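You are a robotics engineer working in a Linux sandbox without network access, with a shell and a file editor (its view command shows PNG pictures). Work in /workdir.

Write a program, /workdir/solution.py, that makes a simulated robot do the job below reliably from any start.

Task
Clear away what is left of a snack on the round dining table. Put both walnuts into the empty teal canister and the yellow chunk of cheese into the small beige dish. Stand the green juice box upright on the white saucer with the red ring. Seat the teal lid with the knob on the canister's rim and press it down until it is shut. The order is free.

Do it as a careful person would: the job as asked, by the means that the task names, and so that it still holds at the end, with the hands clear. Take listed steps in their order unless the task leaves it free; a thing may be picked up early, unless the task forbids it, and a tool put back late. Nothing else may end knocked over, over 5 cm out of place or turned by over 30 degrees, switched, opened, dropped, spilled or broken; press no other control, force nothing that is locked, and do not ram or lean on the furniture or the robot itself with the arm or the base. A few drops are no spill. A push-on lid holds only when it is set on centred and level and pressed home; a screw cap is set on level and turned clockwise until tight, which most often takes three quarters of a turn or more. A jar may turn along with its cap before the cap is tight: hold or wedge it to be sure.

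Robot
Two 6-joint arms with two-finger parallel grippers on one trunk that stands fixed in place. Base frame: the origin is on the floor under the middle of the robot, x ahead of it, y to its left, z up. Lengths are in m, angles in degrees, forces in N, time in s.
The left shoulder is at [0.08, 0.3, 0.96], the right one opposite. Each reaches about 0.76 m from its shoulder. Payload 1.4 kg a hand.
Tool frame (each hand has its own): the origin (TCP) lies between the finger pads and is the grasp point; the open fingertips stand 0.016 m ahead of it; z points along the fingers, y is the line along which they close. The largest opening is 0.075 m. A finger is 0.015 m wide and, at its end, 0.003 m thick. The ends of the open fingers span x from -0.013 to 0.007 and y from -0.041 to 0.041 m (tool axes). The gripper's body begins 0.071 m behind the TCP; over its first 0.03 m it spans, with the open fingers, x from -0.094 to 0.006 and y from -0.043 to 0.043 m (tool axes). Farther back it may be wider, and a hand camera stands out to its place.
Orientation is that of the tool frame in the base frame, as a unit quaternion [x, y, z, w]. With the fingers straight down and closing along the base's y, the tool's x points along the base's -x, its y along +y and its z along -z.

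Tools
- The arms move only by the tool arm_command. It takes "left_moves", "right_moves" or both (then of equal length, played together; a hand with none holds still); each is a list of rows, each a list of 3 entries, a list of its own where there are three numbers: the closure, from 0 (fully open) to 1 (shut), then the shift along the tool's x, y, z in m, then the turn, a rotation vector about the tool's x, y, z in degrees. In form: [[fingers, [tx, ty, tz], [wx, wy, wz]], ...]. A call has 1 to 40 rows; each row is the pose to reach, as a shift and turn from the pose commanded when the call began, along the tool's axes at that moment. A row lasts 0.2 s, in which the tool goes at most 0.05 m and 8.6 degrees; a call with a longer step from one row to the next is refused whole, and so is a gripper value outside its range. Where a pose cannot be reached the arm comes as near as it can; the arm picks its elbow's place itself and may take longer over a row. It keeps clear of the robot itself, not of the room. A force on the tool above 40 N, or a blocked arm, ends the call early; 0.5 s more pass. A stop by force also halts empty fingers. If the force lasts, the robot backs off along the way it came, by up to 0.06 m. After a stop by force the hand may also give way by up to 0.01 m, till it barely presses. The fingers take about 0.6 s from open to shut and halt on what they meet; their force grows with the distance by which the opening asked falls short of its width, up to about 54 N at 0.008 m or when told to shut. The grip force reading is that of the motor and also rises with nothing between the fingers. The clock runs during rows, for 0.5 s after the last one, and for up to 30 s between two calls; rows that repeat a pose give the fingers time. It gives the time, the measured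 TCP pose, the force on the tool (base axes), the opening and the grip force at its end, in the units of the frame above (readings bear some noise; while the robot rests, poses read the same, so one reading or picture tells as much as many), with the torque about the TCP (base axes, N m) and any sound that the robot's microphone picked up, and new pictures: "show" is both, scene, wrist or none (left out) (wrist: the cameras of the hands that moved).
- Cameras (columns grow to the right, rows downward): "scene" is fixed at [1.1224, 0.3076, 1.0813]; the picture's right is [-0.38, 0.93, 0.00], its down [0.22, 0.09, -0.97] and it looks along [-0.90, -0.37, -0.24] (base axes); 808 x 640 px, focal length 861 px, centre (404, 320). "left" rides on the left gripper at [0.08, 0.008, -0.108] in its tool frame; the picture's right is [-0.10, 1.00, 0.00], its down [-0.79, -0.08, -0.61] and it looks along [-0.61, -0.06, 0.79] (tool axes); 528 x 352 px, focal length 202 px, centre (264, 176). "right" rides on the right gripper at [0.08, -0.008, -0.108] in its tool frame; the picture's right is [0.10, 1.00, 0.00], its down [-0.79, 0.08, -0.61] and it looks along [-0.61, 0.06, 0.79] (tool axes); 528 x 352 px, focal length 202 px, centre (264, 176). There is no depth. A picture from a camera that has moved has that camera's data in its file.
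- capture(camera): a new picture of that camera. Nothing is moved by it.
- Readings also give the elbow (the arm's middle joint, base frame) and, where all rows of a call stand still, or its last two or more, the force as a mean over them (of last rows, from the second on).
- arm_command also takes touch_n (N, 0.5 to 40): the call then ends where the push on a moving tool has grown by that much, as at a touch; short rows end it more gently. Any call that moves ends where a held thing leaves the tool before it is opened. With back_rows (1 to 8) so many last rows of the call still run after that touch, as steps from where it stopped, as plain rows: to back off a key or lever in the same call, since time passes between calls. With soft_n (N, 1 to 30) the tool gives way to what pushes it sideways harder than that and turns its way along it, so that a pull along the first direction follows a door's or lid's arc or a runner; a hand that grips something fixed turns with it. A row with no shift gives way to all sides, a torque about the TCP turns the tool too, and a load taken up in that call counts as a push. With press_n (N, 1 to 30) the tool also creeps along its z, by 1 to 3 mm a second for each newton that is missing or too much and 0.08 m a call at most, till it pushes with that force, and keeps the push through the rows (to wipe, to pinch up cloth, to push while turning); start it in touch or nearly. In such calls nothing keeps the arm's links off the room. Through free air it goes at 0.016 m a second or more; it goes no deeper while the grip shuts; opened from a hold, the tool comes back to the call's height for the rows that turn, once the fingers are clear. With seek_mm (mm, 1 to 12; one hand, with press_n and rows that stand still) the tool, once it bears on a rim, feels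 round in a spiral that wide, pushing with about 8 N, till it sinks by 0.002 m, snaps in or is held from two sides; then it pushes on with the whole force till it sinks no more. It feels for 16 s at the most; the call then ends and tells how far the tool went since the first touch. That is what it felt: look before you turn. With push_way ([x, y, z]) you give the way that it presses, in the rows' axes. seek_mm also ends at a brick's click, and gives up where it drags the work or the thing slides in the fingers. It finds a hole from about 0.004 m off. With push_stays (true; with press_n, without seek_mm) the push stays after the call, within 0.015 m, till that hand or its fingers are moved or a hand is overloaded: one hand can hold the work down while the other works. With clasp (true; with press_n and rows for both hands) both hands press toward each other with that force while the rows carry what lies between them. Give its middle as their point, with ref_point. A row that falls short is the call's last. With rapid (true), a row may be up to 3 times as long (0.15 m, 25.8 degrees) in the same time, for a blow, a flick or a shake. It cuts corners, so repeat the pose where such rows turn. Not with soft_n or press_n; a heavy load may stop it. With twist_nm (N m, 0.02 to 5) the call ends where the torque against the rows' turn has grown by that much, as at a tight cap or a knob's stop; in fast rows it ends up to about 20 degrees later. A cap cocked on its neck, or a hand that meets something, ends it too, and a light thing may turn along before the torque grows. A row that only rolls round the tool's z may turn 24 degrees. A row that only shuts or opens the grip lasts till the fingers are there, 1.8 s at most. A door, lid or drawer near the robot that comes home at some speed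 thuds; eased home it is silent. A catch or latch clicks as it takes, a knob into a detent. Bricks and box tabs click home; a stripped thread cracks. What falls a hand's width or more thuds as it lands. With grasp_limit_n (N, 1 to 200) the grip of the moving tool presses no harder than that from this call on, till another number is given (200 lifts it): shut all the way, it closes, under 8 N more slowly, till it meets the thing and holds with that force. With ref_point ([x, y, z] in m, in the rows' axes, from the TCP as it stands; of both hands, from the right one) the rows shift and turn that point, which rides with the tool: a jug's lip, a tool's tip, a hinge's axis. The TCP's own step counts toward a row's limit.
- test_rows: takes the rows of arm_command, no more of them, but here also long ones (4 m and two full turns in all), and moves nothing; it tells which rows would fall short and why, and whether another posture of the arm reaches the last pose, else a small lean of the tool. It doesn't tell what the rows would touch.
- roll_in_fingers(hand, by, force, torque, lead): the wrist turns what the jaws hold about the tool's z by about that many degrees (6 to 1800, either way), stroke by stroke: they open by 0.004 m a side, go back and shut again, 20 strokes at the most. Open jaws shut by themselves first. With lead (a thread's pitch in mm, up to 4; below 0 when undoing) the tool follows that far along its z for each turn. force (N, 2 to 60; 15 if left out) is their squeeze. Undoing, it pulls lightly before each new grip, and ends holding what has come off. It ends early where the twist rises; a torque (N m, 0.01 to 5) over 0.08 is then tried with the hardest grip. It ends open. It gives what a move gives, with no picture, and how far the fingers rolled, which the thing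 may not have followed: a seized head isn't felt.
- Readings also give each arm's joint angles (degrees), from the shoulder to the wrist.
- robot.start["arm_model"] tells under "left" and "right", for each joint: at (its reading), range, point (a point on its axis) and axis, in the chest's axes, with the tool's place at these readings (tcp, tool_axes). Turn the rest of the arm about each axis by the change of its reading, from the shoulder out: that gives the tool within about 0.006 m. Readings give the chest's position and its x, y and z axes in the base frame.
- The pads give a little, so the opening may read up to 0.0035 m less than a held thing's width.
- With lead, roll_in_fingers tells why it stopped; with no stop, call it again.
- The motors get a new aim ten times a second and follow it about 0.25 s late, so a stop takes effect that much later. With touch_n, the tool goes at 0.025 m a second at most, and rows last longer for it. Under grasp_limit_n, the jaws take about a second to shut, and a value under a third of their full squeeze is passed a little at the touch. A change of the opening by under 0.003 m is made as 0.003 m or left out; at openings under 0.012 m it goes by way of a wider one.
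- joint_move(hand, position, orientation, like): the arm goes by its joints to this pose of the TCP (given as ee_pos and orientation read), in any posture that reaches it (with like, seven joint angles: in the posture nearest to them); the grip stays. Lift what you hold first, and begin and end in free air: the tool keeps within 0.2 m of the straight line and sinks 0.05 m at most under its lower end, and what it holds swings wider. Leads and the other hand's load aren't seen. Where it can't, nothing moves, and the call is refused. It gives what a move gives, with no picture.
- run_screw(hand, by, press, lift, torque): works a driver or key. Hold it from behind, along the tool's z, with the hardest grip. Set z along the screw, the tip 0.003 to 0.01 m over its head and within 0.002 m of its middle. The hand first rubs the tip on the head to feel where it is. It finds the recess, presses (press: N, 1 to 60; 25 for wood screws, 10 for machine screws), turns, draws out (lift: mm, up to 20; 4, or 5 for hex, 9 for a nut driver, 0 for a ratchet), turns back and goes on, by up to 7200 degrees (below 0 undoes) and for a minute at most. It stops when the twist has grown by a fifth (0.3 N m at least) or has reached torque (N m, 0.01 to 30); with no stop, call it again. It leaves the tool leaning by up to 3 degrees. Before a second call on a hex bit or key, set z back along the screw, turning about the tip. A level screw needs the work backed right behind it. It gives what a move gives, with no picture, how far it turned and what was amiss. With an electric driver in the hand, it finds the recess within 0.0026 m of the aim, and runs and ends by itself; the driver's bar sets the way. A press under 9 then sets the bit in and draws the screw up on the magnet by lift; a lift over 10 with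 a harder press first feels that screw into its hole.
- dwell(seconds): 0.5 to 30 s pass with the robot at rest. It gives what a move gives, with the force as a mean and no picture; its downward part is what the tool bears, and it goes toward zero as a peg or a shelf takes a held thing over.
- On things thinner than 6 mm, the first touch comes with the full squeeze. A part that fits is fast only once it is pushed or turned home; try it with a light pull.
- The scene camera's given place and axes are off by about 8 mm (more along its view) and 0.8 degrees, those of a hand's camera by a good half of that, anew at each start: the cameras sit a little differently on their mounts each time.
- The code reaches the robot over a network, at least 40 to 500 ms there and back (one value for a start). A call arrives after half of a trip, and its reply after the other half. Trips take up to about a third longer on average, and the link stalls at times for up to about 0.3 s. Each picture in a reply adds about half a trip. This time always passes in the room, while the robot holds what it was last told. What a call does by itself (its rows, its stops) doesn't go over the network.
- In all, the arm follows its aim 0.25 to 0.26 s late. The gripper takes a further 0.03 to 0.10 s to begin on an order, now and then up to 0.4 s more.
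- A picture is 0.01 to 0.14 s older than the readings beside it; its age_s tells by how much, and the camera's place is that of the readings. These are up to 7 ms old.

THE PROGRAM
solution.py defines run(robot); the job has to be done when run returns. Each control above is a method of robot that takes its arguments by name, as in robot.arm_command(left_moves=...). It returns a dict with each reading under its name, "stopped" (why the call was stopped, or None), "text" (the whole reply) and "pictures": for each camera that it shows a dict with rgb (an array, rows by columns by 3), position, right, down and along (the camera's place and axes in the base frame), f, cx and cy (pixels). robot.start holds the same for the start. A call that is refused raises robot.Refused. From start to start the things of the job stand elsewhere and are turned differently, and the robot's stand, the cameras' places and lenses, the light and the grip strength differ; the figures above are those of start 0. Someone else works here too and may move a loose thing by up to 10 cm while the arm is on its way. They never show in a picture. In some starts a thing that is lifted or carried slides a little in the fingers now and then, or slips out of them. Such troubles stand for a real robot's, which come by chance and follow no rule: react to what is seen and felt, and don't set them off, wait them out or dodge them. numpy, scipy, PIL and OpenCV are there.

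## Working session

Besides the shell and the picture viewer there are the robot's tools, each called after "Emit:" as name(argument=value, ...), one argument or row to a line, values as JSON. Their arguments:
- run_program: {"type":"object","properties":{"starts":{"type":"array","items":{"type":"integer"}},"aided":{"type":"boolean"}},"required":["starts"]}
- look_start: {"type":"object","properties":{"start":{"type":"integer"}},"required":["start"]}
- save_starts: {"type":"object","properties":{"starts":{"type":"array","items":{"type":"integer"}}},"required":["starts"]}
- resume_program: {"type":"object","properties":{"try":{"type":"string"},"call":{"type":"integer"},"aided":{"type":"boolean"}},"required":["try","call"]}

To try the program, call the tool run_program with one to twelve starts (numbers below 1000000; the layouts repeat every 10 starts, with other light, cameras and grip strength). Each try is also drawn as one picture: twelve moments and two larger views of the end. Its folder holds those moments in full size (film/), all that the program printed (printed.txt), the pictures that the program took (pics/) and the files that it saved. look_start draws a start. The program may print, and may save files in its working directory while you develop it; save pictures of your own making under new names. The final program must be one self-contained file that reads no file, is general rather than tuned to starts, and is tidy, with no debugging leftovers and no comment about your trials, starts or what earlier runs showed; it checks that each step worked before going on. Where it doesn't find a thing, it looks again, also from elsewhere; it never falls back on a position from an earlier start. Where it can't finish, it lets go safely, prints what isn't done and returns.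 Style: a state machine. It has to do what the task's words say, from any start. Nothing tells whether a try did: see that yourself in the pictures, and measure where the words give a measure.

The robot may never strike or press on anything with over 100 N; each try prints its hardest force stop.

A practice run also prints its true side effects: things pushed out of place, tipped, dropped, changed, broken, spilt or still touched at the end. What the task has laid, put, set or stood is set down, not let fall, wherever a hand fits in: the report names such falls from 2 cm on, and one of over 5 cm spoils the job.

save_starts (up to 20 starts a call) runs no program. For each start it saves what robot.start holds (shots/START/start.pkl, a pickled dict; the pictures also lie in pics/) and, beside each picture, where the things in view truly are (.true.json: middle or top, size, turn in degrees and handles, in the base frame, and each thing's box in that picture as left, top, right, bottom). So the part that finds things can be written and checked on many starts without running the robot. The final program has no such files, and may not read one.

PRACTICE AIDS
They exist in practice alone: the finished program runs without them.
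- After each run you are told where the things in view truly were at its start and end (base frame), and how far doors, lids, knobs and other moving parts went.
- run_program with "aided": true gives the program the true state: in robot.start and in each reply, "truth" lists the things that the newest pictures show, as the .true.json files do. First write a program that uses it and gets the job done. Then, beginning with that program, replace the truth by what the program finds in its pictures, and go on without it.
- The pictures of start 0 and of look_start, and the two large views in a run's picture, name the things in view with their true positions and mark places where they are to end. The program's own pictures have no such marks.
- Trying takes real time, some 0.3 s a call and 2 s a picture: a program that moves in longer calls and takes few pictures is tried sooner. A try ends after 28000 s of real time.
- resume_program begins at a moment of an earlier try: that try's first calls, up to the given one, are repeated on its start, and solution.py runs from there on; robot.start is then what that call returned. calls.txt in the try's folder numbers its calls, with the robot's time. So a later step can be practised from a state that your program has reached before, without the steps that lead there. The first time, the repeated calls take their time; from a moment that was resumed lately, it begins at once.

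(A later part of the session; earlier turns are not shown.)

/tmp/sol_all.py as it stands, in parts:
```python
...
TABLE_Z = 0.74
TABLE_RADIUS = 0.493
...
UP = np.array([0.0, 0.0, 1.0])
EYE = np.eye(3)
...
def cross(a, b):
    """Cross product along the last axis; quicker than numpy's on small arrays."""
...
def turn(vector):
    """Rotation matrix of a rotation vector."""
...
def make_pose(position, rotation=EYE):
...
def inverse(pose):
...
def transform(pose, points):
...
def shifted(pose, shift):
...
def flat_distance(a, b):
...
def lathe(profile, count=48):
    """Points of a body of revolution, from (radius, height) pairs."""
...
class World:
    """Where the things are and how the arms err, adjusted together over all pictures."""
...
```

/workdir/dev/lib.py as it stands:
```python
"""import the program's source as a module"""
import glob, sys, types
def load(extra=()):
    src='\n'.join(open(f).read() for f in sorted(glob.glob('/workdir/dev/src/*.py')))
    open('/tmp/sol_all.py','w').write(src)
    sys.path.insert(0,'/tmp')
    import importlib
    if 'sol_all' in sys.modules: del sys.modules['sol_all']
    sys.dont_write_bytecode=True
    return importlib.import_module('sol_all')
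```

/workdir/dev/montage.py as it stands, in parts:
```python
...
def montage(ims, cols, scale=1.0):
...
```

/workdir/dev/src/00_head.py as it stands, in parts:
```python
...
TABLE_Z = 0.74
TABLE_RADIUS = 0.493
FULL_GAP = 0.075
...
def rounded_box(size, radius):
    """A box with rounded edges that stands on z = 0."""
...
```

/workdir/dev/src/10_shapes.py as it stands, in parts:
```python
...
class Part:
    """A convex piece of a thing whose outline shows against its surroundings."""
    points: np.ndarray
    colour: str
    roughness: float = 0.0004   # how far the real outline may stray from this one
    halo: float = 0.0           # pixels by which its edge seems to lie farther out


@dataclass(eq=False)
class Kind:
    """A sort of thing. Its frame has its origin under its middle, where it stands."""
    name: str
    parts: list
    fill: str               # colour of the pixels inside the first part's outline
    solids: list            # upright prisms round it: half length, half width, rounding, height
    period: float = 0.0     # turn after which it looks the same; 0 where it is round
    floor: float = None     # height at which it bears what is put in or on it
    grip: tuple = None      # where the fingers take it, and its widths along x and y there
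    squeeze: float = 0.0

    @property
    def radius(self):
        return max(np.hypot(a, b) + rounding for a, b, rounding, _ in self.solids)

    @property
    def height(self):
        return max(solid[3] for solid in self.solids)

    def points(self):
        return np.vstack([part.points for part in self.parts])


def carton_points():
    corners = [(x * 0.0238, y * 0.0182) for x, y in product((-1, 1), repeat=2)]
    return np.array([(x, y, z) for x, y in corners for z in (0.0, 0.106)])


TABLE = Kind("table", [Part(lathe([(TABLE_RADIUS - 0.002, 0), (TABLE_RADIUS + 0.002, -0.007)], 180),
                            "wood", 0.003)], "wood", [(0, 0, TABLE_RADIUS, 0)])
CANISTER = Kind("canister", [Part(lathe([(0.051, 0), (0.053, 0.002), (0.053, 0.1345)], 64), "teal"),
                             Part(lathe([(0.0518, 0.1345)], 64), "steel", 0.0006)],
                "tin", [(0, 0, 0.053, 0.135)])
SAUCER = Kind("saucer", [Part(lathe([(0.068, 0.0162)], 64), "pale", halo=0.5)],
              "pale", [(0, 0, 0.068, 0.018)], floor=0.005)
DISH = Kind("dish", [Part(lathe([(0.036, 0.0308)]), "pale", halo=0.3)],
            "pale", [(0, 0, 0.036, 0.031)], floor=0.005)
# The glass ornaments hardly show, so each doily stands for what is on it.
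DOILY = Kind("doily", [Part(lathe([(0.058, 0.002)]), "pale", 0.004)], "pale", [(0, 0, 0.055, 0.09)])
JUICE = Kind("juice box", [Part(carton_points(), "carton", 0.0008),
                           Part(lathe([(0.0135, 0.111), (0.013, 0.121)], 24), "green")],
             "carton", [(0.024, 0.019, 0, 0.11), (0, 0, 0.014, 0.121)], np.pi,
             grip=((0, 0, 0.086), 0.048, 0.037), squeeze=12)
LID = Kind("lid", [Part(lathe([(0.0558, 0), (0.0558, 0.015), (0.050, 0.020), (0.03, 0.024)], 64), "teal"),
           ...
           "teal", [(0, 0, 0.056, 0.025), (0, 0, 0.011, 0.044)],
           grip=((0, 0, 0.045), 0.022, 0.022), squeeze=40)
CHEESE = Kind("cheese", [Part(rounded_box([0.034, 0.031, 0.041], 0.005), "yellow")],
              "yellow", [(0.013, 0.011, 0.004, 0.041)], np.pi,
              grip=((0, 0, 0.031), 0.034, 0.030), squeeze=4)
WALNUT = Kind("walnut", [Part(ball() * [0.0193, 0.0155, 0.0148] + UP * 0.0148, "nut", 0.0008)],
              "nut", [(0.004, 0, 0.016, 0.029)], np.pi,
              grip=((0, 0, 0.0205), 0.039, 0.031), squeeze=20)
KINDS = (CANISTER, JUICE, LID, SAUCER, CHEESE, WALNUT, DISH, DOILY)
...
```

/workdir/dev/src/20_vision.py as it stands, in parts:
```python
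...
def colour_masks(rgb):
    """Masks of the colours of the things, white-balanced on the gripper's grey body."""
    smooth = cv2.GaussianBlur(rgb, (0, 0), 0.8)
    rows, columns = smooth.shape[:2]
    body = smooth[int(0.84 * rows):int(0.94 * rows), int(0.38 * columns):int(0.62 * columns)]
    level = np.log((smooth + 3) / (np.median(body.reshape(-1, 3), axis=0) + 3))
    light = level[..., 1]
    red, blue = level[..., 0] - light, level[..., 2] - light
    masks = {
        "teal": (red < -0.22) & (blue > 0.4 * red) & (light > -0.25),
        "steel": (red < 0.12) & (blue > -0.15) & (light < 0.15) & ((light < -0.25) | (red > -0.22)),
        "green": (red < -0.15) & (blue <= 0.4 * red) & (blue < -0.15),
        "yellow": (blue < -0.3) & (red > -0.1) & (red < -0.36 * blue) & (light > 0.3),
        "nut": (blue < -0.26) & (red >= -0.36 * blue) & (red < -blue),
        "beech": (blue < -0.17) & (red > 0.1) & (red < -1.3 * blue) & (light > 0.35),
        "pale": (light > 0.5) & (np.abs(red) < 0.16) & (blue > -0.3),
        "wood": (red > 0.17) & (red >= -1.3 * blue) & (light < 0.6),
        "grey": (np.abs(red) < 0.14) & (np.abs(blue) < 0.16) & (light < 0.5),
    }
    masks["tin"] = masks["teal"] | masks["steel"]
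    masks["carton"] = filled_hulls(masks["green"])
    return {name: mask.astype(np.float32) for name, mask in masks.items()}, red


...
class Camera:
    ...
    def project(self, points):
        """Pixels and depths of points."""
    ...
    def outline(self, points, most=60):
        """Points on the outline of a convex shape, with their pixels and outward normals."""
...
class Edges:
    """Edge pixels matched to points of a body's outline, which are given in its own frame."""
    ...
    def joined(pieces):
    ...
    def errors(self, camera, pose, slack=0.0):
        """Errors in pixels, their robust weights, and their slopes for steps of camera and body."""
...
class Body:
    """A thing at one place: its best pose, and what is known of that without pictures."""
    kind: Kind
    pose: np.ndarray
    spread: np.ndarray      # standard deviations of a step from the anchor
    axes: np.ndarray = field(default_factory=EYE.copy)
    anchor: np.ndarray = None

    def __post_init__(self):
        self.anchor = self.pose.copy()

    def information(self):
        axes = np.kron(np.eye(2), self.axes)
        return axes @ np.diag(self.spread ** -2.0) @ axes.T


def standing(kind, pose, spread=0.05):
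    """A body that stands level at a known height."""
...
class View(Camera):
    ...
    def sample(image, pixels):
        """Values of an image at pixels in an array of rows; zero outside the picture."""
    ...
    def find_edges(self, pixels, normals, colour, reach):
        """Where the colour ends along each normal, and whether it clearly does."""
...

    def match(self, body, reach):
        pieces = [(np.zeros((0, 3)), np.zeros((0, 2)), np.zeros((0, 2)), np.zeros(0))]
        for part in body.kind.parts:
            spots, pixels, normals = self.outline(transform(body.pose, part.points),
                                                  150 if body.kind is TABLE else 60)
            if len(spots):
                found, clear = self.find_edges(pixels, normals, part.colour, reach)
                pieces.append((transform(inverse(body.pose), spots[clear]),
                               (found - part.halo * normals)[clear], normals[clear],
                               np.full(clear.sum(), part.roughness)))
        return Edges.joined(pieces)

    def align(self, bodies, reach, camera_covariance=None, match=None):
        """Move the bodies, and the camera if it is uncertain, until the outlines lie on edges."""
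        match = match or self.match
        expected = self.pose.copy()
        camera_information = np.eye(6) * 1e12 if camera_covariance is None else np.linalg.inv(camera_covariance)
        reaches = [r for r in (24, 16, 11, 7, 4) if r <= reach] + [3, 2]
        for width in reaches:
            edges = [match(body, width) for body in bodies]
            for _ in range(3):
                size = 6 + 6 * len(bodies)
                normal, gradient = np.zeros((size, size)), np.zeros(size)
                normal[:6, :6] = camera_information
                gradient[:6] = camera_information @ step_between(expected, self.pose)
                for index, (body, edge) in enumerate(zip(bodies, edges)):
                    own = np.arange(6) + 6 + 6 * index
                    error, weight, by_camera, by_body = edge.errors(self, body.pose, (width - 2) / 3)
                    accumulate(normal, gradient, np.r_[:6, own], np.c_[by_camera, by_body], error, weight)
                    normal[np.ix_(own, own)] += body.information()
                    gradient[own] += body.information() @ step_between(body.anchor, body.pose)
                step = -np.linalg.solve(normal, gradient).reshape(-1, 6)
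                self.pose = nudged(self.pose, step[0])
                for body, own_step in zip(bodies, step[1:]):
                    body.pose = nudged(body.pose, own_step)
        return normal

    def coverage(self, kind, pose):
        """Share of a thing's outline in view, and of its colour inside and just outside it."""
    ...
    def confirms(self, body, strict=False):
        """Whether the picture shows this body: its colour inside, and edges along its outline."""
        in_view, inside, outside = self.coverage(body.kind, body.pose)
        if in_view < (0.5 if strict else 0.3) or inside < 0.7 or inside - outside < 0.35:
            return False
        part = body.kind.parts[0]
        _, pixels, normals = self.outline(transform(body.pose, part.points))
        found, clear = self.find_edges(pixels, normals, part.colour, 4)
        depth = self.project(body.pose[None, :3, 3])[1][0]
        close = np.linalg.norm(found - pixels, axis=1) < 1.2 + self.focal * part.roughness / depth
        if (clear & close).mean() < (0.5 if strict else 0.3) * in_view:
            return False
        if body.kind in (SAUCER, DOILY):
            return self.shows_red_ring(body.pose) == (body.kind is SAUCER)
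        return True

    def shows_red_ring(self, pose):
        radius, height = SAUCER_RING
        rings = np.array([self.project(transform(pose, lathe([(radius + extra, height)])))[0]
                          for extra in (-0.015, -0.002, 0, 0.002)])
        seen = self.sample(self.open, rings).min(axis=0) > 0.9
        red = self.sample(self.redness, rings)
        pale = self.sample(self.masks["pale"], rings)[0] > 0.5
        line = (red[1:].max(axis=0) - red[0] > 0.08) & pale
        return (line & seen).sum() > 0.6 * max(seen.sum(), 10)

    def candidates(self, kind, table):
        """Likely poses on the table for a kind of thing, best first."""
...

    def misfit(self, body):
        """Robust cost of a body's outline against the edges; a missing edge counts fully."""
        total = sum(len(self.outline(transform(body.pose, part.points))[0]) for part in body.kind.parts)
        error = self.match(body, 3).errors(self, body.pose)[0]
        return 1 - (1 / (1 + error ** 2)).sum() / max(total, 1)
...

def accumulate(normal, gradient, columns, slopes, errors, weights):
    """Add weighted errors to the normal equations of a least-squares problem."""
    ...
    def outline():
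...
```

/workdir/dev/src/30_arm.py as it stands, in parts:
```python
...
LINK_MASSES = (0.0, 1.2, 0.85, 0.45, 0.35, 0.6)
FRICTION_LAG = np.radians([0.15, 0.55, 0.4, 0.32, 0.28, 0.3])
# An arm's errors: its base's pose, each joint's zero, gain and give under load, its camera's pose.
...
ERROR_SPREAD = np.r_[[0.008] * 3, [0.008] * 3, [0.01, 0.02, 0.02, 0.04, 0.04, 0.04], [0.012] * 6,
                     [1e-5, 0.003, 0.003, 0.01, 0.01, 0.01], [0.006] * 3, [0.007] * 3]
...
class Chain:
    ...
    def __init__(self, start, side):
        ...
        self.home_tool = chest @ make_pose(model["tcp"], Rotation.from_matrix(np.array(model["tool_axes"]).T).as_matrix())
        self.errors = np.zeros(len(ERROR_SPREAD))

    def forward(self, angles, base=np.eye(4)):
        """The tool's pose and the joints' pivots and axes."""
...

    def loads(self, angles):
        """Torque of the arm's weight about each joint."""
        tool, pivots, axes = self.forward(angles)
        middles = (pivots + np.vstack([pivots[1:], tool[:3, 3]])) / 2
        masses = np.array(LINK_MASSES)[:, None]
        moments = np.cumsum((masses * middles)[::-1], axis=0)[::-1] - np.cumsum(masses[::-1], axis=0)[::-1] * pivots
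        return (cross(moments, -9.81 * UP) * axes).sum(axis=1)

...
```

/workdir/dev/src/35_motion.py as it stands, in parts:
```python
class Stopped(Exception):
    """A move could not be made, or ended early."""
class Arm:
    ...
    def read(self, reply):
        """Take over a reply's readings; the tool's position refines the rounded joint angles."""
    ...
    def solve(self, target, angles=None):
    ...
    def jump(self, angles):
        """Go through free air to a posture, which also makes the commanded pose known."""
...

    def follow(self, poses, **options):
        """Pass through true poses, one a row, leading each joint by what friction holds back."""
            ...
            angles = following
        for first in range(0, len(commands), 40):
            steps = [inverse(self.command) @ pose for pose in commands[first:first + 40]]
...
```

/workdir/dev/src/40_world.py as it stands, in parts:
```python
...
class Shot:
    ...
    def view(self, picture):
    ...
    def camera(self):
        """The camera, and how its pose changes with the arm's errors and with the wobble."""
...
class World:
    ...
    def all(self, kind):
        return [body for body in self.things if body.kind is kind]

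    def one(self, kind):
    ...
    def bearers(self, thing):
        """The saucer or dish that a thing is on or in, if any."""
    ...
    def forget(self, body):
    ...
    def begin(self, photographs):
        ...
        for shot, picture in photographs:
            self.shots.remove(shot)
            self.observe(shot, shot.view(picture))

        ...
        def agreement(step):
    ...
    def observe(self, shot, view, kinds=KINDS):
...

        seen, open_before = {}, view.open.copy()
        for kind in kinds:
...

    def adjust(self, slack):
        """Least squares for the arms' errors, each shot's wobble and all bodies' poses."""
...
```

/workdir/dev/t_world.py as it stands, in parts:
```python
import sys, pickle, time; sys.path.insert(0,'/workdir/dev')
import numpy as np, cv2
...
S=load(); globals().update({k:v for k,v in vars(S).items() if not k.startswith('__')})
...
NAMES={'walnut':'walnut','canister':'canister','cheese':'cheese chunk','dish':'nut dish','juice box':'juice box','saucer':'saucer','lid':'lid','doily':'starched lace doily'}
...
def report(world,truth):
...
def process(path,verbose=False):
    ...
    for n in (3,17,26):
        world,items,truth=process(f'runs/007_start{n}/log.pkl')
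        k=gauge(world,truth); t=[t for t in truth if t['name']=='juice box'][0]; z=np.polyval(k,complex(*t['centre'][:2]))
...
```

View /tmp/m.png

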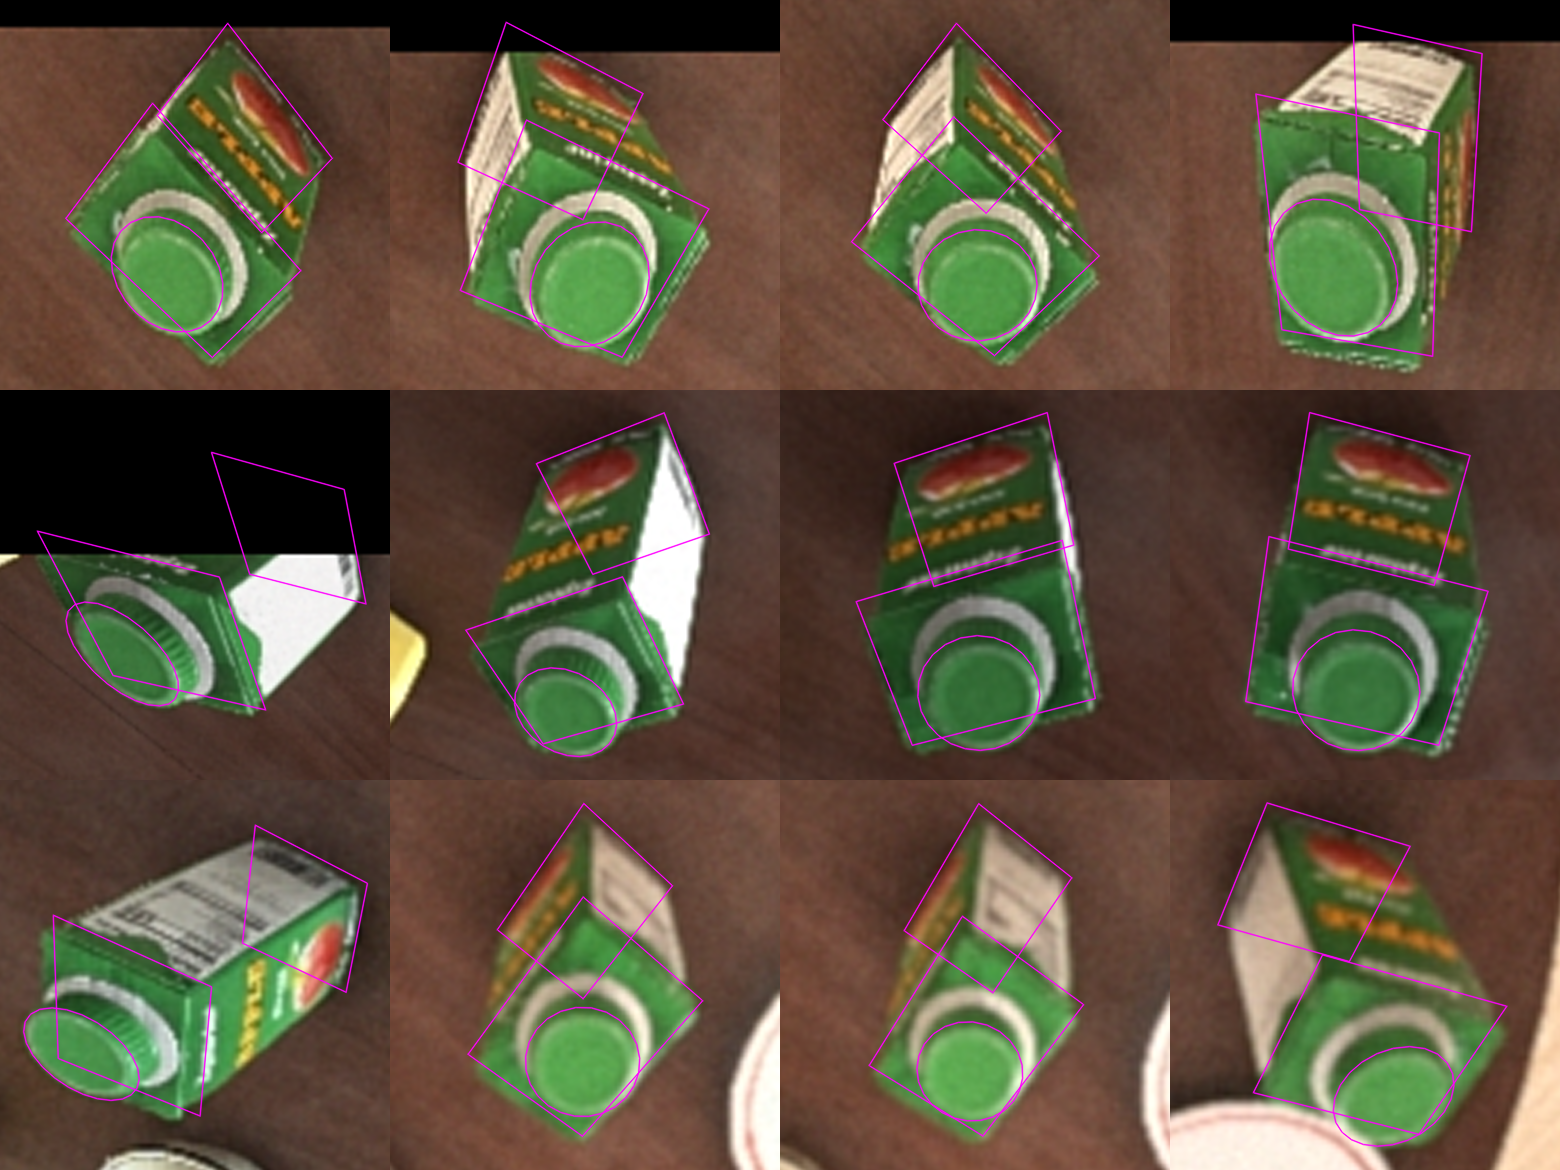

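```bash
cd /workdir; python - <<'EOF'
p='dev/src/10_shapes.py'; s=open(p).read()
s=s.replace('''    halo: float = 0.0           # pixels by which its edge seems to lie farther out
''','''    halo: float = 0.0           # pixels by which its edge seems to lie farther out
    facing: np.ndarray = None   # outward normal, where it is a flat patch
''')
a=s.index('def carton_points'); b=s.index('TABLE = Kind')
s=s[:a]+'''def carton_parts():
    """The juice box: its bulging body, its cap and the white labels on its narrow sides."""
    corners = np.array(list(product((-1, 1), repeat=2)))
    body = np.vstack([np.c_[corners * half, np.full(4, z)] for half, z in
                      (((0.0226, 0.0172), 0.0), ((0.0236, 0.0182), 0.05), ((0.0238, 0.0180), 0.104))])
    labels = [Part(np.array([(0.0232 * side, y, z) for y in (-0.0158, 0.0158) for z in (0.002, 0.087)]),
                   "label", 0.001, facing=side * EYE[0]) for side in (1, -1)]
    return [Part(body, "carton", 0.0008), Part(lathe([(0.0135, 0.111), (0.0135, 0.121)], 24), "green"), *labels]


'''+s[b:]
s=s.replace('''JUICE = Kind("juice box", [Part(carton_points(), "carton", 0.0008),
                           Part(lathe([(0.0135, 0.111), (0.013, 0.121)], 24), "green")],
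             "carton", [(0.024, 0.019, 0, 0.11), (0, 0, 0.014, 0.121)], np.pi,
             grip=((0, 0, 0.086), 0.048, 0.037), squeeze=12)''','''JUICE = Kind("juice box", carton_parts(), "carton", [(0.024, 0.019, 0, 0.11), (0, 0, 0.014, 0.121)], np.pi,
             grip=((0, 0, 0.086), 0.048, 0.037), squeeze=12, mass=0.2)''')
s=s.replace("    squeeze: float = 0.0\n","    squeeze: float = 0.0\n    mass: float = 0.0\n")
s=s.replace("0.022, 0.022), squeeze=40)","0.022, 0.022), squeeze=40, mass=0.05)").replace("0.034, 0.030), squeeze=4)","0.034, 0.030), squeeze=4, mass=0.04)").replace("0.039, 0.031), squeeze=20)","0.039, 0.031), squeeze=20, mass=0.01)")
s=s.replace("(0, 0, 0.068, 0.018)], floor=0.005","(0, 0, 0.068, 0.018)], floor=0.004").replace("(0, 0, 0.036, 0.031)], floor=0.005","(0, 0, 0.036, 0.031)], floor=0.0105")
open(p,'w').write(s)

p='dev/src/20_vision.py'; s=open(p).read()
s=s.replace('''    masks["carton"] =''','''    masks["label"] = masks["pale"] | masks["grey"]
    masks["carton"] =''')
s=s.replace('''    anchor: np.ndarray = None
''','''    anchor: np.ndarray = None
    support: int = 1        # pictures that showed it, less those that should have and did not
''')
a=s.index('    def match(self, body, reach):'); b=s.index('    def align(')
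s=s[:a]+'''    def outlines(self, body):
        """Each part that faces the camera, with its outline."""
        for part in body.kind.parts:
            points = transform(body.pose, part.points)
            sight = self.pose[:3, 3] - points.mean(axis=0)
            if part.facing is None or sight @ body.pose[:3, :3] @ part.facing > 0.15 * np.linalg.norm(sight):
                spots, pixels, normals = self.outline(points, 150 if body.kind is TABLE else 60)
                if len(spots):
                    yield part, spots, pixels, normals

    def match(self, body, reach):
        pieces = [(np.zeros((0, 3)), np.zeros((0, 2)), np.zeros((0, 2)), np.zeros(0))]
        for part, spots, pixels, normals in self.outlines(body):
            found, clear = self.find_edges(pixels, normals, part.colour, reach)
            pieces.append((transform(inverse(body.pose), spots[clear]), (found - part.halo * normals)[clear],
                           normals[clear], np.full(clear.sum(), part.roughness)))
        return Edges.joined(pieces)

'''+s[b:]
a=s.index('    def misfit(self'); b=s.index('def accumulate(')
s=s[:a]+'''    def agreement(self, body):
        """How well a body explains the picture: edges on its outline, less those that it misses."""
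        expected = sum(self.sample(self.open, pixels[None]).sum() for _, _, pixels, _ in self.outlines(body))
        edges = self.match(body, 3)
        error = edges.errors(self, body.pose)[0]
        tolerance = 0.7 + self.focal * edges.roughness / self.project(transform(body.pose, edges.points))[1]
        return 1.3 * (1 / (1 + (error / tolerance) ** 2)).sum() - 0.3 * expected

    def fit_standing(self, kind, pose):
        """The best fit of a standing thing near a pose, trying several yaws."""
        bodies = [standing(kind, pose @ make_pose(np.zeros(3), turn(UP * kind.period * k / 6)))
                  for k in range(6 if kind.period else 1)]
        for body in bodies:
            self.align([body], 7)
        return max(bodies, key=self.agreement)


'''+s[b:]
open(p,'w').write(s)

p='dev/src/40_world.py'; s=open(p).read()
s=s.replace('''        return [body for body in self.things if body.kind is kind]
''','''        """The bodies of a kind, the best supported first."""
        return sorted((body for body in self.things if body.kind is kind), key=lambda body: -body.support)
''')
a=s.index('        seen, open_before'); b=s.index('    def adjust(')
s=s[:a]+'''        trials = dict(zip(known, trials))
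        seen, open_before = {self.table: trials[self.table]}, view.open.copy()
        for kind in kinds:
            seen.update({body: trials[body] for body in self.all(kind)
                         if body in trials and view.confirms(trials[body])})
            self.search(kind, view, seen)
            self.review(kind, view, seen)
            for body in self.all(kind):
                self.claim(view, body)
        view.open = open_before
        if blur > 3:
            view.align(list(seen.values()), 7, covariance)
        shot.sightings = {body: view.match(trial, 2) for body, trial in seen.items()}
        self.shots.append(shot)
        self.adjust(view.focal * 0.01 if blur > 3 else 1.0)
        view.pose = shot.camera()[0].pose
        return [body for body in seen if body is not self.table]

    @staticmethod
    def claim(view, body):
        """Keep a known thing's pixels from being taken for another thing."""
        for part in body.kind.parts:
            area = view.area(transform(body.pose, part.points), 2)
            if body.kind is not JUICE and part is body.kind.parts[0]:
                area &= view.masks[body.kind.fill] > 0
            view.open[area] = 0

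    def search(self, kind, view, seen):
        """Find things of a kind afresh; add the new ones, and replace those that fit much worse."""
        for pose in view.candidates(kind, self.table)[:4]:
            floors = [bearer.kind.floor for bearer in self.bearers(Body(kind, pose, None))] if kind.grip else []
            body = view.fit_standing(kind, shifted(pose, UP * max(floors, default=0.0)))
            if not view.confirms(body, strict=True) or self.is_impossible(body, seen):
                continue
            twins = [old for old in self.all(kind) if flat_distance(old.pose, body.pose) < 1.5 * kind.radius]
            for old in twins:
                clearly_better = view.agreement(body) > 1.3 * max(view.agreement(seen.get(old, old)), 0) + 6
                if not clearly_better or view.coverage(kind, body.pose)[0] < 0.8:
                    break
            else:
                for old in twins:
                    self.forget(old)
                    seen.pop(old, None)
                body.support = max((old.support for old in twins), default=0)
                self.things.append(body)
                seen[body] = standing(kind, body.pose, 0.01)

    def review(self, kind, view, seen):
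        """Count the picture for or against each body of a kind, and drop those that are not there."""
        for body in self.all(kind):
            if body in seen:
                body.support = min(body.support + 1, 8)
            elif view.shows_bare_table(body):
                body.support = 0
            elif view.coverage(kind, body.pose)[0] > 0.85:
                body.support -= 1
            if body.support <= 0:
                self.forget(body)

    def is_impossible(self, body, seen):
        """Whether a body would stand off the table or inside another that the picture shows."""
        others = [other for other in seen if other.kind not in (TABLE, body.kind)
                  and not (other.kind.floor and body.kind.grip or other.kind.grip and body.kind.floor)]
        return (flat_distance(body.pose, self.table.pose) > TABLE_RADIUS - 0.5 * body.kind.radius
                or any(flat_distance(body.pose, other.pose) < 0.7 * (body.kind.radius + other.kind.radius)
                       for other in others))

'''+s[b:]
s=s.replace('''            self.shots.remove(shot)
''','''            self.shots.remove(shot)
''')
open(p,'w').write(s)
p='dev/src/20_vision.py'; s=open(p).read()
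s=s.replace('''    def shows_red_ring(''','''    def shows_bare_table(self, body):
        shape = body.kind.parts[0].points
        inner = shape.mean(axis=0) + 0.6 * (shape - shape.mean(axis=0))
        pixels = self.project(transform(body.pose, inner))[0][None]
        return (self.sample(self.masks["wood"], pixels) * self.sample(self.open, pixels)).mean() > 0.6

    def shows_red_ring(''')
open(p,'w').write(s)

p='dev/src/30_arm.py'; s=open(p).read()
s=s.replace("FRICTION_LAG =","STIFFNESS = np.array([80, 65, 80, 11, 11, 11])     # N m per radian\nFRICTION_LAG =")
s=s.replace("        self.errors = np.zeros(len(ERROR_SPREAD))\n","        self.errors = np.zeros(len(ERROR_SPREAD))\n        self.payload = (0.0, np.zeros(3))       # mass, and its middle in the tool frame\n")
s=s.replace('''    def loads(self, angles):
        """Torque of the arm's weight about each joint."""''','''    def payload_torques(self, angles):
        mass, middle = self.payload
        tool, pivots, axes = self.forward(angles)
        return (cross(transform(tool, middle) - pivots, -9.81 * mass * UP) * axes).sum(axis=1)

    def loads(self, angles):
        """Torque of the arm's and the payload's weight about each joint."""''')
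s=s.replace('''        masses = np.array(LINK_MASSES)[:, None]
''','''        middles = np.vstack([middles, transform(tool, self.payload[1])])
        masses = np.r_[LINK_MASSES, self.payload[0]][:, None]
''')
s=s.replace("        moments = np.cumsum((masses * middles)[::-1], axis=0)[::-1] - np.cumsum(masses[::-1], axis=0)[::-1] * pivots\n","        beyond = np.triu(np.ones((6, 7)))\n        moments = beyond @ (masses * middles) - beyond @ masses * pivots\n")
open(p,'w').write(s)
p='dev/src/35_motion.py'; s=open(p).read()
a=s.index('    def follow('); b=s.index('        for first in range(0')
s=s[:a]+'''    def sag(self, angles):
        """By how much the payload makes the joints give."""
        return self.chain.payload_torques(angles) / STIFFNESS

    def follow(self, poses, **options):
        """Pass through true poses, one a row, leading each joint by what load and friction hold back."""
        if self.command is None:
            self.jump(self.angles)
        commanded = self.chain.solve(self.command, self.angles, true=False)
        lead = np.zeros(6) if commanded is None else commanded - self.angles + self.sag(self.angles)
        angles, commands = self.angles, []
        for pose in poses:
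            following = self.solve(pose, angles)
            if following is None:
                raise Stopped("out of reach")
            change = following - angles
            # A joint that lags by more than is usual keeps its lead for a short way.
            excess = np.clip(lead * np.sign(change) - FRICTION_LAG, 0, 3 * FRICTION_LAG)
            most = FRICTION_LAG + excess * np.exp(-np.abs(change) / 0.04)
            lead = np.clip(lead + np.sign(change) * np.maximum(np.abs(change) - 6e-4, 0) * 6, -most, most)
            commands.append(self.chain.forward(following + lead - self.sag(following))[0])
            angles = following
'''+s[b:]
open(p,'w').write(s)
EOF
cat > dev/t_shape.py <<'EOF'
import sys; sys.path.insert(0,'/workdir/dev')
from t_world import *
from collections import defaultdict
res=defaultdict(list)
for n in (3,17,26):
    t0=time.time(); world,items,truth=process(f'runs/007_start{n}/log.pkl'); print(time.time()-t0,[(b.kind.name,b.support) for b in world.things])
    for b in world.things:
        c=[t for t in truth if t['name']==NAMES[b.kind.name] and t['size'][0]>0.029 and np.linalg.norm(np.array(t['centre'][:2])-b.pose[:2,3])<.025]
        if c and b.kind not in (DOILY,):
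            b.anchor=make_pose([*c[0]['centre'][:2],TABLE_Z],b.pose[:3,:3]); b.spread[:2]=.0004
    for k in range(3): world.adjust(1.0)
    print('anchored',report(world,truth), world.table.pose[:2,3]*1e3)
    for s,p,t in items:
        v=s.view(p)
        for b in s.sightings:
            for ip,(part,spots,px,nrm) in enumerate(v.outlines(b)):
                f,c=v.find_edges(px,nrm,part.colour,3); e=((f-px)*nrm).sum(1)-part.halo; d=v.project(spots)[1]
                z=spots[:,2]-TABLE_Z; zs=part.points[:,2]; zone=np.digitize(z,[zs.min()+.15*np.ptp(zs)+1e-4,zs.max()-.15*np.ptp(zs)+2e-4])
                for k in range(3):
                    m=c&(zone==k)
                    res[(b.kind.name,part.colour,k)]+=list(zip(e[m],d[m]))
for k,v in sorted(res.items()):
    if len(v)<30: continue
    e,d=np.array(v).T; A=np.c_[np.ones(len(e)),.2017/d]; w=np.ones(len(e))
    for _ in range(10):
        x=np.linalg.lstsq(A*w[:,None],e*w,rcond=None)[0]; w=1/np.sqrt(1+((e-A@x)/.7)**2)
    print(k,len(e),f'median px {np.median(e):.2f} mm {np.median(e*d/.2017):.2f} mad {np.median(abs(e-np.median(e))):.2f} | halo {x[0]:.2f}px + {x[1]:.2f}mm')
EOF
python dev/t_shape.py
```

```text
survey scale 1.0062 lid:(0.6,-0.6) canister:(0.5,-0.2) saucer:(-0.8,-0.1) dish:(0.5,-0.0) juice box:(-0.2,0.5,1°) walnut:(-0.1,-0.1,0°) walnut:(0.7,-0.9,-8°) doily:(-5.1,288.5) doily:(-6.5,-2.8)
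all    scale 1.0086 lid:(0.5,-1.3) canister:(0.1,0.1) saucer:(-1.1,0.4) dish:(-0.3,-0.8) juice box:(-1.0,-0.0,1°) walnut:(-0.6,0.4,2°) walnut:(1.0,-0.1,-3°) doily:(-7.4,-3.9) dish:(-619.1,196.2) cheese:(-0.9,-0.2,-1°) doily:(-273.2,71.7) dish:(-431.5,219.3)
25.444847106933594 [('lid', 8), ('canister', 8), ('saucer', 8), ('dish', 8), ('juice box', 8), ('walnut', 8), ('walnut', 8), ('doily', 8), ('dish', 1), ('cheese', 5), ('doily', 1), ('dish', 1)]
anchored scale 1.0054 lid:(0.4,-0.8) canister:(0.2,0.0) saucer:(-0.8,0.3) dish:(-0.1,-0.5) juice box:(-0.6,0.1,1°) walnut:(-0.4,0.3,1°) walnut:(0.7,-0.2,-5°) doily:(-6.8,-3.5) dish:(-617.0,197.9) cheese:(-0.6,-0.1,-1°) doily:(-271.9,72.6) dish:(-429.5,220.2) [765.5 -54.4]
survey scale 1.0071 lid:(-29.1,-126.9) canister:(-0.3,-0.3) lid:(0.5,-0.5) saucer:(0.0,0.4) dish:(-497.9,-195.7) dish:(0.3,-0.1) dish:(-780.8,135.9) walnut:(-0.2,0.3,-2°) walnut:(1.3,-0.4,-17°) doily:(-5.7,-5.2) cheese:(0.2,0.1,-2°) doily:(-1.3,288.7) juice box:(-0.3,0.9,1°)
all    scale 1.0072 lid:(-29.4,-126.4) canister:(-0.2,-0.5) lid:(0.2,-0.5) saucer:(-0.1,0.3) dish:(-500.5,-197.6) dish:(0.6,-0.2) walnut:(-0.3,0.3,-2°) walnut:(1.7,-0.6,-10°) doily:(-5.5,-5.2) cheese:(0.4,-0.0,-1°) doily:(-4.8,289.0) juice box:(-0.4,0.1,0°) dish:(-693.3,80.2)
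26.40428900718689 [('lid', 1), ('canister', 8), ('lid', 8), ('saucer', 8), ('dish', 1), ('dish', 8), ('walnut', 8), ('walnut', 8), ('doily', 8), ('cheese', 8), ('doily', 5), ('juice box', 8), ('dish', 1)]
anchored scale 1.0040 lid:(-14.9,-112.5) canister:(-0.3,-0.4) lid:(0.3,-0.2) saucer:(-0.0,0.2) dish:(-500.6,-193.9) dish:(0.5,-0.2) walnut:(-0.3,0.4,-2°) walnut:(1.2,-0.5,-13°) doily:(-5.0,-4.7) cheese:(0.2,-0.1,-1°) doily:(-2.9,288.7) juice box:(-0.5,-0.1,0°) dish:(-690.5,84.2) [ 765.7 -123.9]
survey scale 1.0051 canister:(0.3,0.0) lid:(0.4,0.4) dish:(-0.8,0.1) saucer:(1.0,0.1) dish:(-200.0,-375.3) walnut:(-0.1,0.5,-1°) walnut:(0.3,-0.7,-4°) doily:(-6.3,-3.4) juice box:(-0.5,0.5,0°) doily:(2.7,284.5)
all    scale 1.0065 canister:(0.2,0.0) lid:(0.4,0.0) dish:(-0.4,-0.3) saucer:(0.7,-0.0) dish:(-199.9,-375.5) walnut:(-0.3,0.5,0°) walnut:(0.5,-1.2,-4°) doily:(-6.5,-2.7) juice box:(-0.3,0.1,0°) doily:(2.0,285.8) cheese:(-0.5,-0.3,1°) dish:(-223.9,-308.2) doily:(-387.0,93.7) dish:(-128.4,-78.7)
24.950663805007935 [('canister', 8), ('lid', 8), ('dish', 8), ('saucer', 8), ('dish', 1), ('walnut', 8), ('walnut', 8), ('doily', 8), ('juice box', 8), ('doily', 3), ('cheese', 1), ('dish', 1), ('doily', 1), ('dish', 1)]
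anchored scale 1.0039 canister:(0.2,0.1) lid:(0.3,0.1) dish:(-0.5,-0.2) saucer:(0.6,-0.0) dish:(-197.6,-375.9) walnut:(-0.2,0.4,0°) walnut:(0.3,-1.0,-4°) doily:(-5.9,-2.7) juice box:(-0.2,0.1,0°) doily:(0.7,285.3) cheese:(-0.4,-0.1,1°) dish:(-221.6,-308.6) doily:(-386.3,91.4) dish:(-128.0,-79.3) [731.5 -88.7]
('canister', 'steel', 0) 1204 median px -0.30 mm -0.38 mad 0.26 | halo -0.89px + 0.67mm
('canister', 'teal', 0) 750 median px 0.07 mm 0.10 mad 0.22 | halo -0.03px + 0.15mm
('canister', 'teal', 1) 540 median px -0.07 mm -0.10 mad 0.41 | halo -0.21px + 0.22mm
('canister', 'teal', 2) 114 median px -0.08 mm -0.11 mad 0.48 | halo -0.02px + -0.05mm
('cheese', 'yellow', 0) 346 median px -0.21 mm -0.26 mad 0.22 | halo -0.44px + 0.22mm
('cheese', 'yellow', 1) 217 median px -0.06 mm -0.06 mad 0.17 | halo 0.06px + -0.16mm
('cheese', 'yellow', 2) 350 median px -0.23 mm -0.26 mad 0.22 | halo -0.03px + -0.22mm
('dish', 'pale', 0) 2220 median px -0.03 mm -0.04 mad 0.19 | halo 0.17px + -0.27mm
('doily', 'pale', 0) 1705 median px 0.62 mm 1.24 mad 0.78 | halo 1.26px + -1.36mm
('juice box', 'carton', 0) 368 median px -1.44 mm -2.24 mad 0.85 | halo -2.36px + 1.45mm
('juice box', 'carton', 1) 477 median px -1.48 mm -2.15 mad 0.77 | halo 0.30px + -2.51mm
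('juice box', 'carton', 2) 636 median px 0.41 mm 0.49 mad 0.88 | halo 0.11px + 0.45mm
('juice box', 'green', 0) 374 median px 0.03 mm 0.02 mad 0.22 | halo -0.66px + 0.70mm
('juice box', 'green', 1) 66 median px -0.01 mm -0.01 mad 0.31 | halo 0.05px + -0.06mm
('juice box', 'green', 2) 314 median px -0.19 mm -0.21 mad 0.50 | halo -0.04px + -0.18mm
('juice box', 'label', 0) 203 median px -0.40 mm -0.67 mad 0.45 | halo -0.07px + -0.54mm
('juice box', 'label', 1) 456 median px -0.03 mm -0.04 mad 0.18 | halo 0.10px + -0.21mm
('juice box', 'label', 2) 255 median px 0.36 mm 0.43 mad 0.79 | halo -0.42px + 0.93mm
('lid', 'beech', 1) 391 median px -0.01 mm -0.02 mad 0.55 | halo -1.27px + 1.36mm
('lid', 'teal', 0) 520 median px 0.03 mm 0.04 mad 0.18 | halo -0.08px + 0.15mm
('lid', 'teal', 1) 644 median px 0.01 mm 0.03 mad 0.26 | halo 0.18px + -0.23mm
('saucer', 'pale', 0) 2560 median px -0.08 mm -0.12 mad 0.18 | halo -0.23px + 0.20mm
('table', 'wood', 0) 2200 median px -0.03 mm -0.04 mad 0.56 | halo -0.42px + 0.53mm
('table', 'wood', 2) 719 median px -0.29 mm -0.74 mad 0.37 | halo -0.75px + 0.98mm
('walnut', 'nut', 0) 181 median px -0.56 mm -0.81 mad 0.61 | halo -0.78px + 0.25mm
('walnut', 'nut', 1) 2893 median px -0.00 mm -0.00 mad 0.40 | halo -0.13px + 0.16mm
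('walnut', 'nut', 2) 255 median px 0.11 mm 0.17 mad 0.46 | halo -0.08px + 0.25mm
```

```bash
cd /workdir; grep -h -o '"name": "[a-z ]*table"[^}]*' shots/*/pics/*.true.json | head -2; python - <<'EOF'
p='dev/src/10_shapes.py'; s=open(p).read()
s=s.replace('Part(body, "carton", 0.0008)','Part(body, "green", 0.0008)').replace('lathe([(0.0518, 0.1345)], 64)','lathe([(0.0514, 0.1345)], 64)').replace("for z in (0.002, 0.087)","for z in (0.003, 0.087)").replace("rounded_box([0.034, 0.031, 0.041], 0.005)","rounded_box([0.034, 0.0305, 0.0408], 0.005)")
open(p,'w').write(s)
p='dev/src/00_head.py'; s=open(p).read(); s=s.replace("TABLE_RADIUS = 0.493","TABLE_RADIUS = 0.490"); open(p,'w').write(s)
p='dev/src/20_vision.py'; s=open(p).read()
a=s.index('        part = body.kind.parts[0]\n        _, pixels, normals = self.outline(transform(body.pose, part.points))'); b=s.index('        if body.kind in (SAUCER, DOILY)')
s=s[:a]+'''        matched, expected = self.edge_counts(body)
        if matched < (0.45 if strict else 0.28) * expected:
            return False
'''+s[b:]
a=s.index('    def agreement('); b=s.index('    def fit_standing(')
s=s[:a]+'''    def edge_counts(self, body):
        """How many points of a body's outline lie on an edge, and how many are in view."""
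        expected = sum(self.sample(self.open, pixels[None]).sum() for _, _, pixels, _ in self.outlines(body))
        edges = self.match(body, 3)
        error = edges.errors(self, body.pose)[0]
        tolerance = 0.9 + self.focal * edges.roughness / self.project(transform(body.pose, edges.points))[1]
        return (1 / (1 + (error / tolerance) ** 4)).sum(), expected

    def agreement(self, body):
        matched, expected = self.edge_counts(body)
        return matched - 0.3 * (expected - matched)

'''+s[b:]
open(p,'w').write(s)
EOF
cat >> dev/t_world.py <<'EOF'
EOF
cat > dev/t_fp.py <<'EOF'
import sys; sys.path.insert(0,'/workdir/dev')
from t_world import *
ims=[]
def crop(v,b,label,size=200):
    px,d=v.project(transform(b.pose,b.kind.points())); lo,hi=px.min(0),px.max(0); c=(lo+hi)/2; w=max((hi-lo).max()*2,50)
    k=size/w; M=np.array([[k,0,size/2-k*c[0]],[0,k,size/2-k*c[1]]])
    im=cv2.warpAffine(np.ascontiguousarray(v.rgb.astype(np.uint8)[...,::-1]),M,(size,size),flags=cv2.INTER_CUBIC)
    for _,_,p,_ in v.outlines(b):
        for u in p@M[:,:2].T+M[:,2]: cv2.circle(im,tuple(np.round(u).astype(int).tolist()),1,(255,0,255),-1)
    m,e=v.edge_counts(b); cov=v.coverage(b.kind,b.pose)
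    cv2.putText(im,label,(2,12),0,.42,(0,255,255),1); cv2.putText(im,f'{m:.0f}/{e:.0f} v{cov[0]:.2f} i{cov[1]:.2f} o{cov[2]:.2f}',(2,size-5),0,.42,(0,255,255),1)
    return im
old=S.World.search
def search(self,kind,view,seen):
    before=list(self.things); old(self,kind,view,seen)
    for b in self.things:
        if b not in before and kind is not DOILY:
            if not any(t['name']==NAMES[kind.name] and np.linalg.norm(np.array(t['centre'][:2])-b.pose[:2,3])<.04 for t in TR): ims.append(crop(view,b,f'FP {kind.name}'))
    if kind is CHEESE and not any(b.kind is kind for b in seen):
        for pose in view.candidates(kind,self.table)[:1]: ims.append(crop(view,view.fit_standing(kind,pose),'miss'))
S.World.search=search
for n in (3,17,26):
    TR=pickle.load(open(f'runs/007_start{n}/log.pkl','rb'))[0]['truth']
    process(f'runs/007_start{n}/log.pkl')
cv2.imwrite('/tmp/m.png',montage(ims[:40],8))
EOF
python dev/t_fp.py
```

```text
"name": "round dining table", "centre": [0.729, -0.088, 0.37], "size": [0.984, 0.984, 0.74], "yaw": -35.0, "tilt": 0, "foot_top_z": [0.0, 0.74], "box": [0, 41, 324, 333]
"name": "round dining table", "centre": [0.729, -0.088, 0.37], "size": [0.984, 0.984, 0.74], "yaw": -35.0, "tilt": 0, "foot_top_z": [0.0, 0.74], "box": [97, 0, 528, 317]
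survey scale 1.0031 lid:(0.6,-0.6) dish:(0.8,0.3) canister:(0.3,-0.2) saucer:(-0.6,-0.2) dish:(-816.5,307.2) juice box:(0.2,0.8,1°) walnut:(-0.1,-0.1,0°) walnut:(0.6,-0.8,-8°) doily:(-6.1,287.7) doily:(-6.3,-2.5) dish:(-490.5,290.0)
all    scale 1.0061 lid:(0.5,-1.2) dish:(-0.1,-0.5) canister:(0.1,0.0) saucer:(-0.9,0.3) juice box:(-0.8,0.1,1°) walnut:(-0.5,0.3,1°) walnut:(1.0,-0.2,-3°) doily:(-7.4,287.0) doily:(-7.4,-3.6) dish:(-624.2,195.5) cheese:(-0.8,-0.1,-1°) doily:(-270.8,70.0)
survey scale 1.0047 lid:(-30.5,-128.8) lid:(0.5,-0.5) canister:(-0.4,-0.1) saucer:(-0.1,0.2) dish:(0.3,0.3) walnut:(-0.1,0.2,-2°) walnut:(1.1,-0.3,-15°) doily:(-6.1,-4.9) cheese:(0.1,0.1,-1°) doily:(-8.8,290.2) juice box:(0.0,0.3,-0°) dish:(-770.1,117.1)
all    scale 1.0051 lid:(-30.5,-128.8) lid:(0.5,-0.6) canister:(-0.3,-0.3) saucer:(-0.2,0.3) dish:(0.4,0.2) walnut:(-0.1,0.3,-2°) walnut:(1.5,-0.4,-8°) doily:(-5.8,-5.2) cheese:(0.2,0.1,-0°) doily:(-9.5,289.6) juice box:(-0.0,0.3,0°)
survey scale 1.0023 canister:(0.5,0.1) lid:(0.5,0.4) saucer:(1.0,0.1) dish:(-1.0,0.1) dish:(-199.5,-374.1) juice box:(-0.8,0.9,0°) walnut:(-0.2,0.5,-1°) walnut:(0.3,-0.7,4°) doily:(-6.0,-3.4) doily:(2.5,284.2)
all    scale 1.0036 canister:(0.4,0.2) lid:(0.6,0.0) saucer:(0.7,0.0) dish:(-0.6,-0.3) dish:(-199.5,-374.3) juice box:(-0.5,0.5,0°) walnut:(-0.3,0.5,-0°) walnut:(0.4,-1.2,-3°) doily:(-6.3,-2.8) doily:(1.6,285.4) dish:(-221.7,-305.8) doily:(-384.7,93.3) cheese:(-0.5,-0.2,0°) dish:(-128.2,-78.3)
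```

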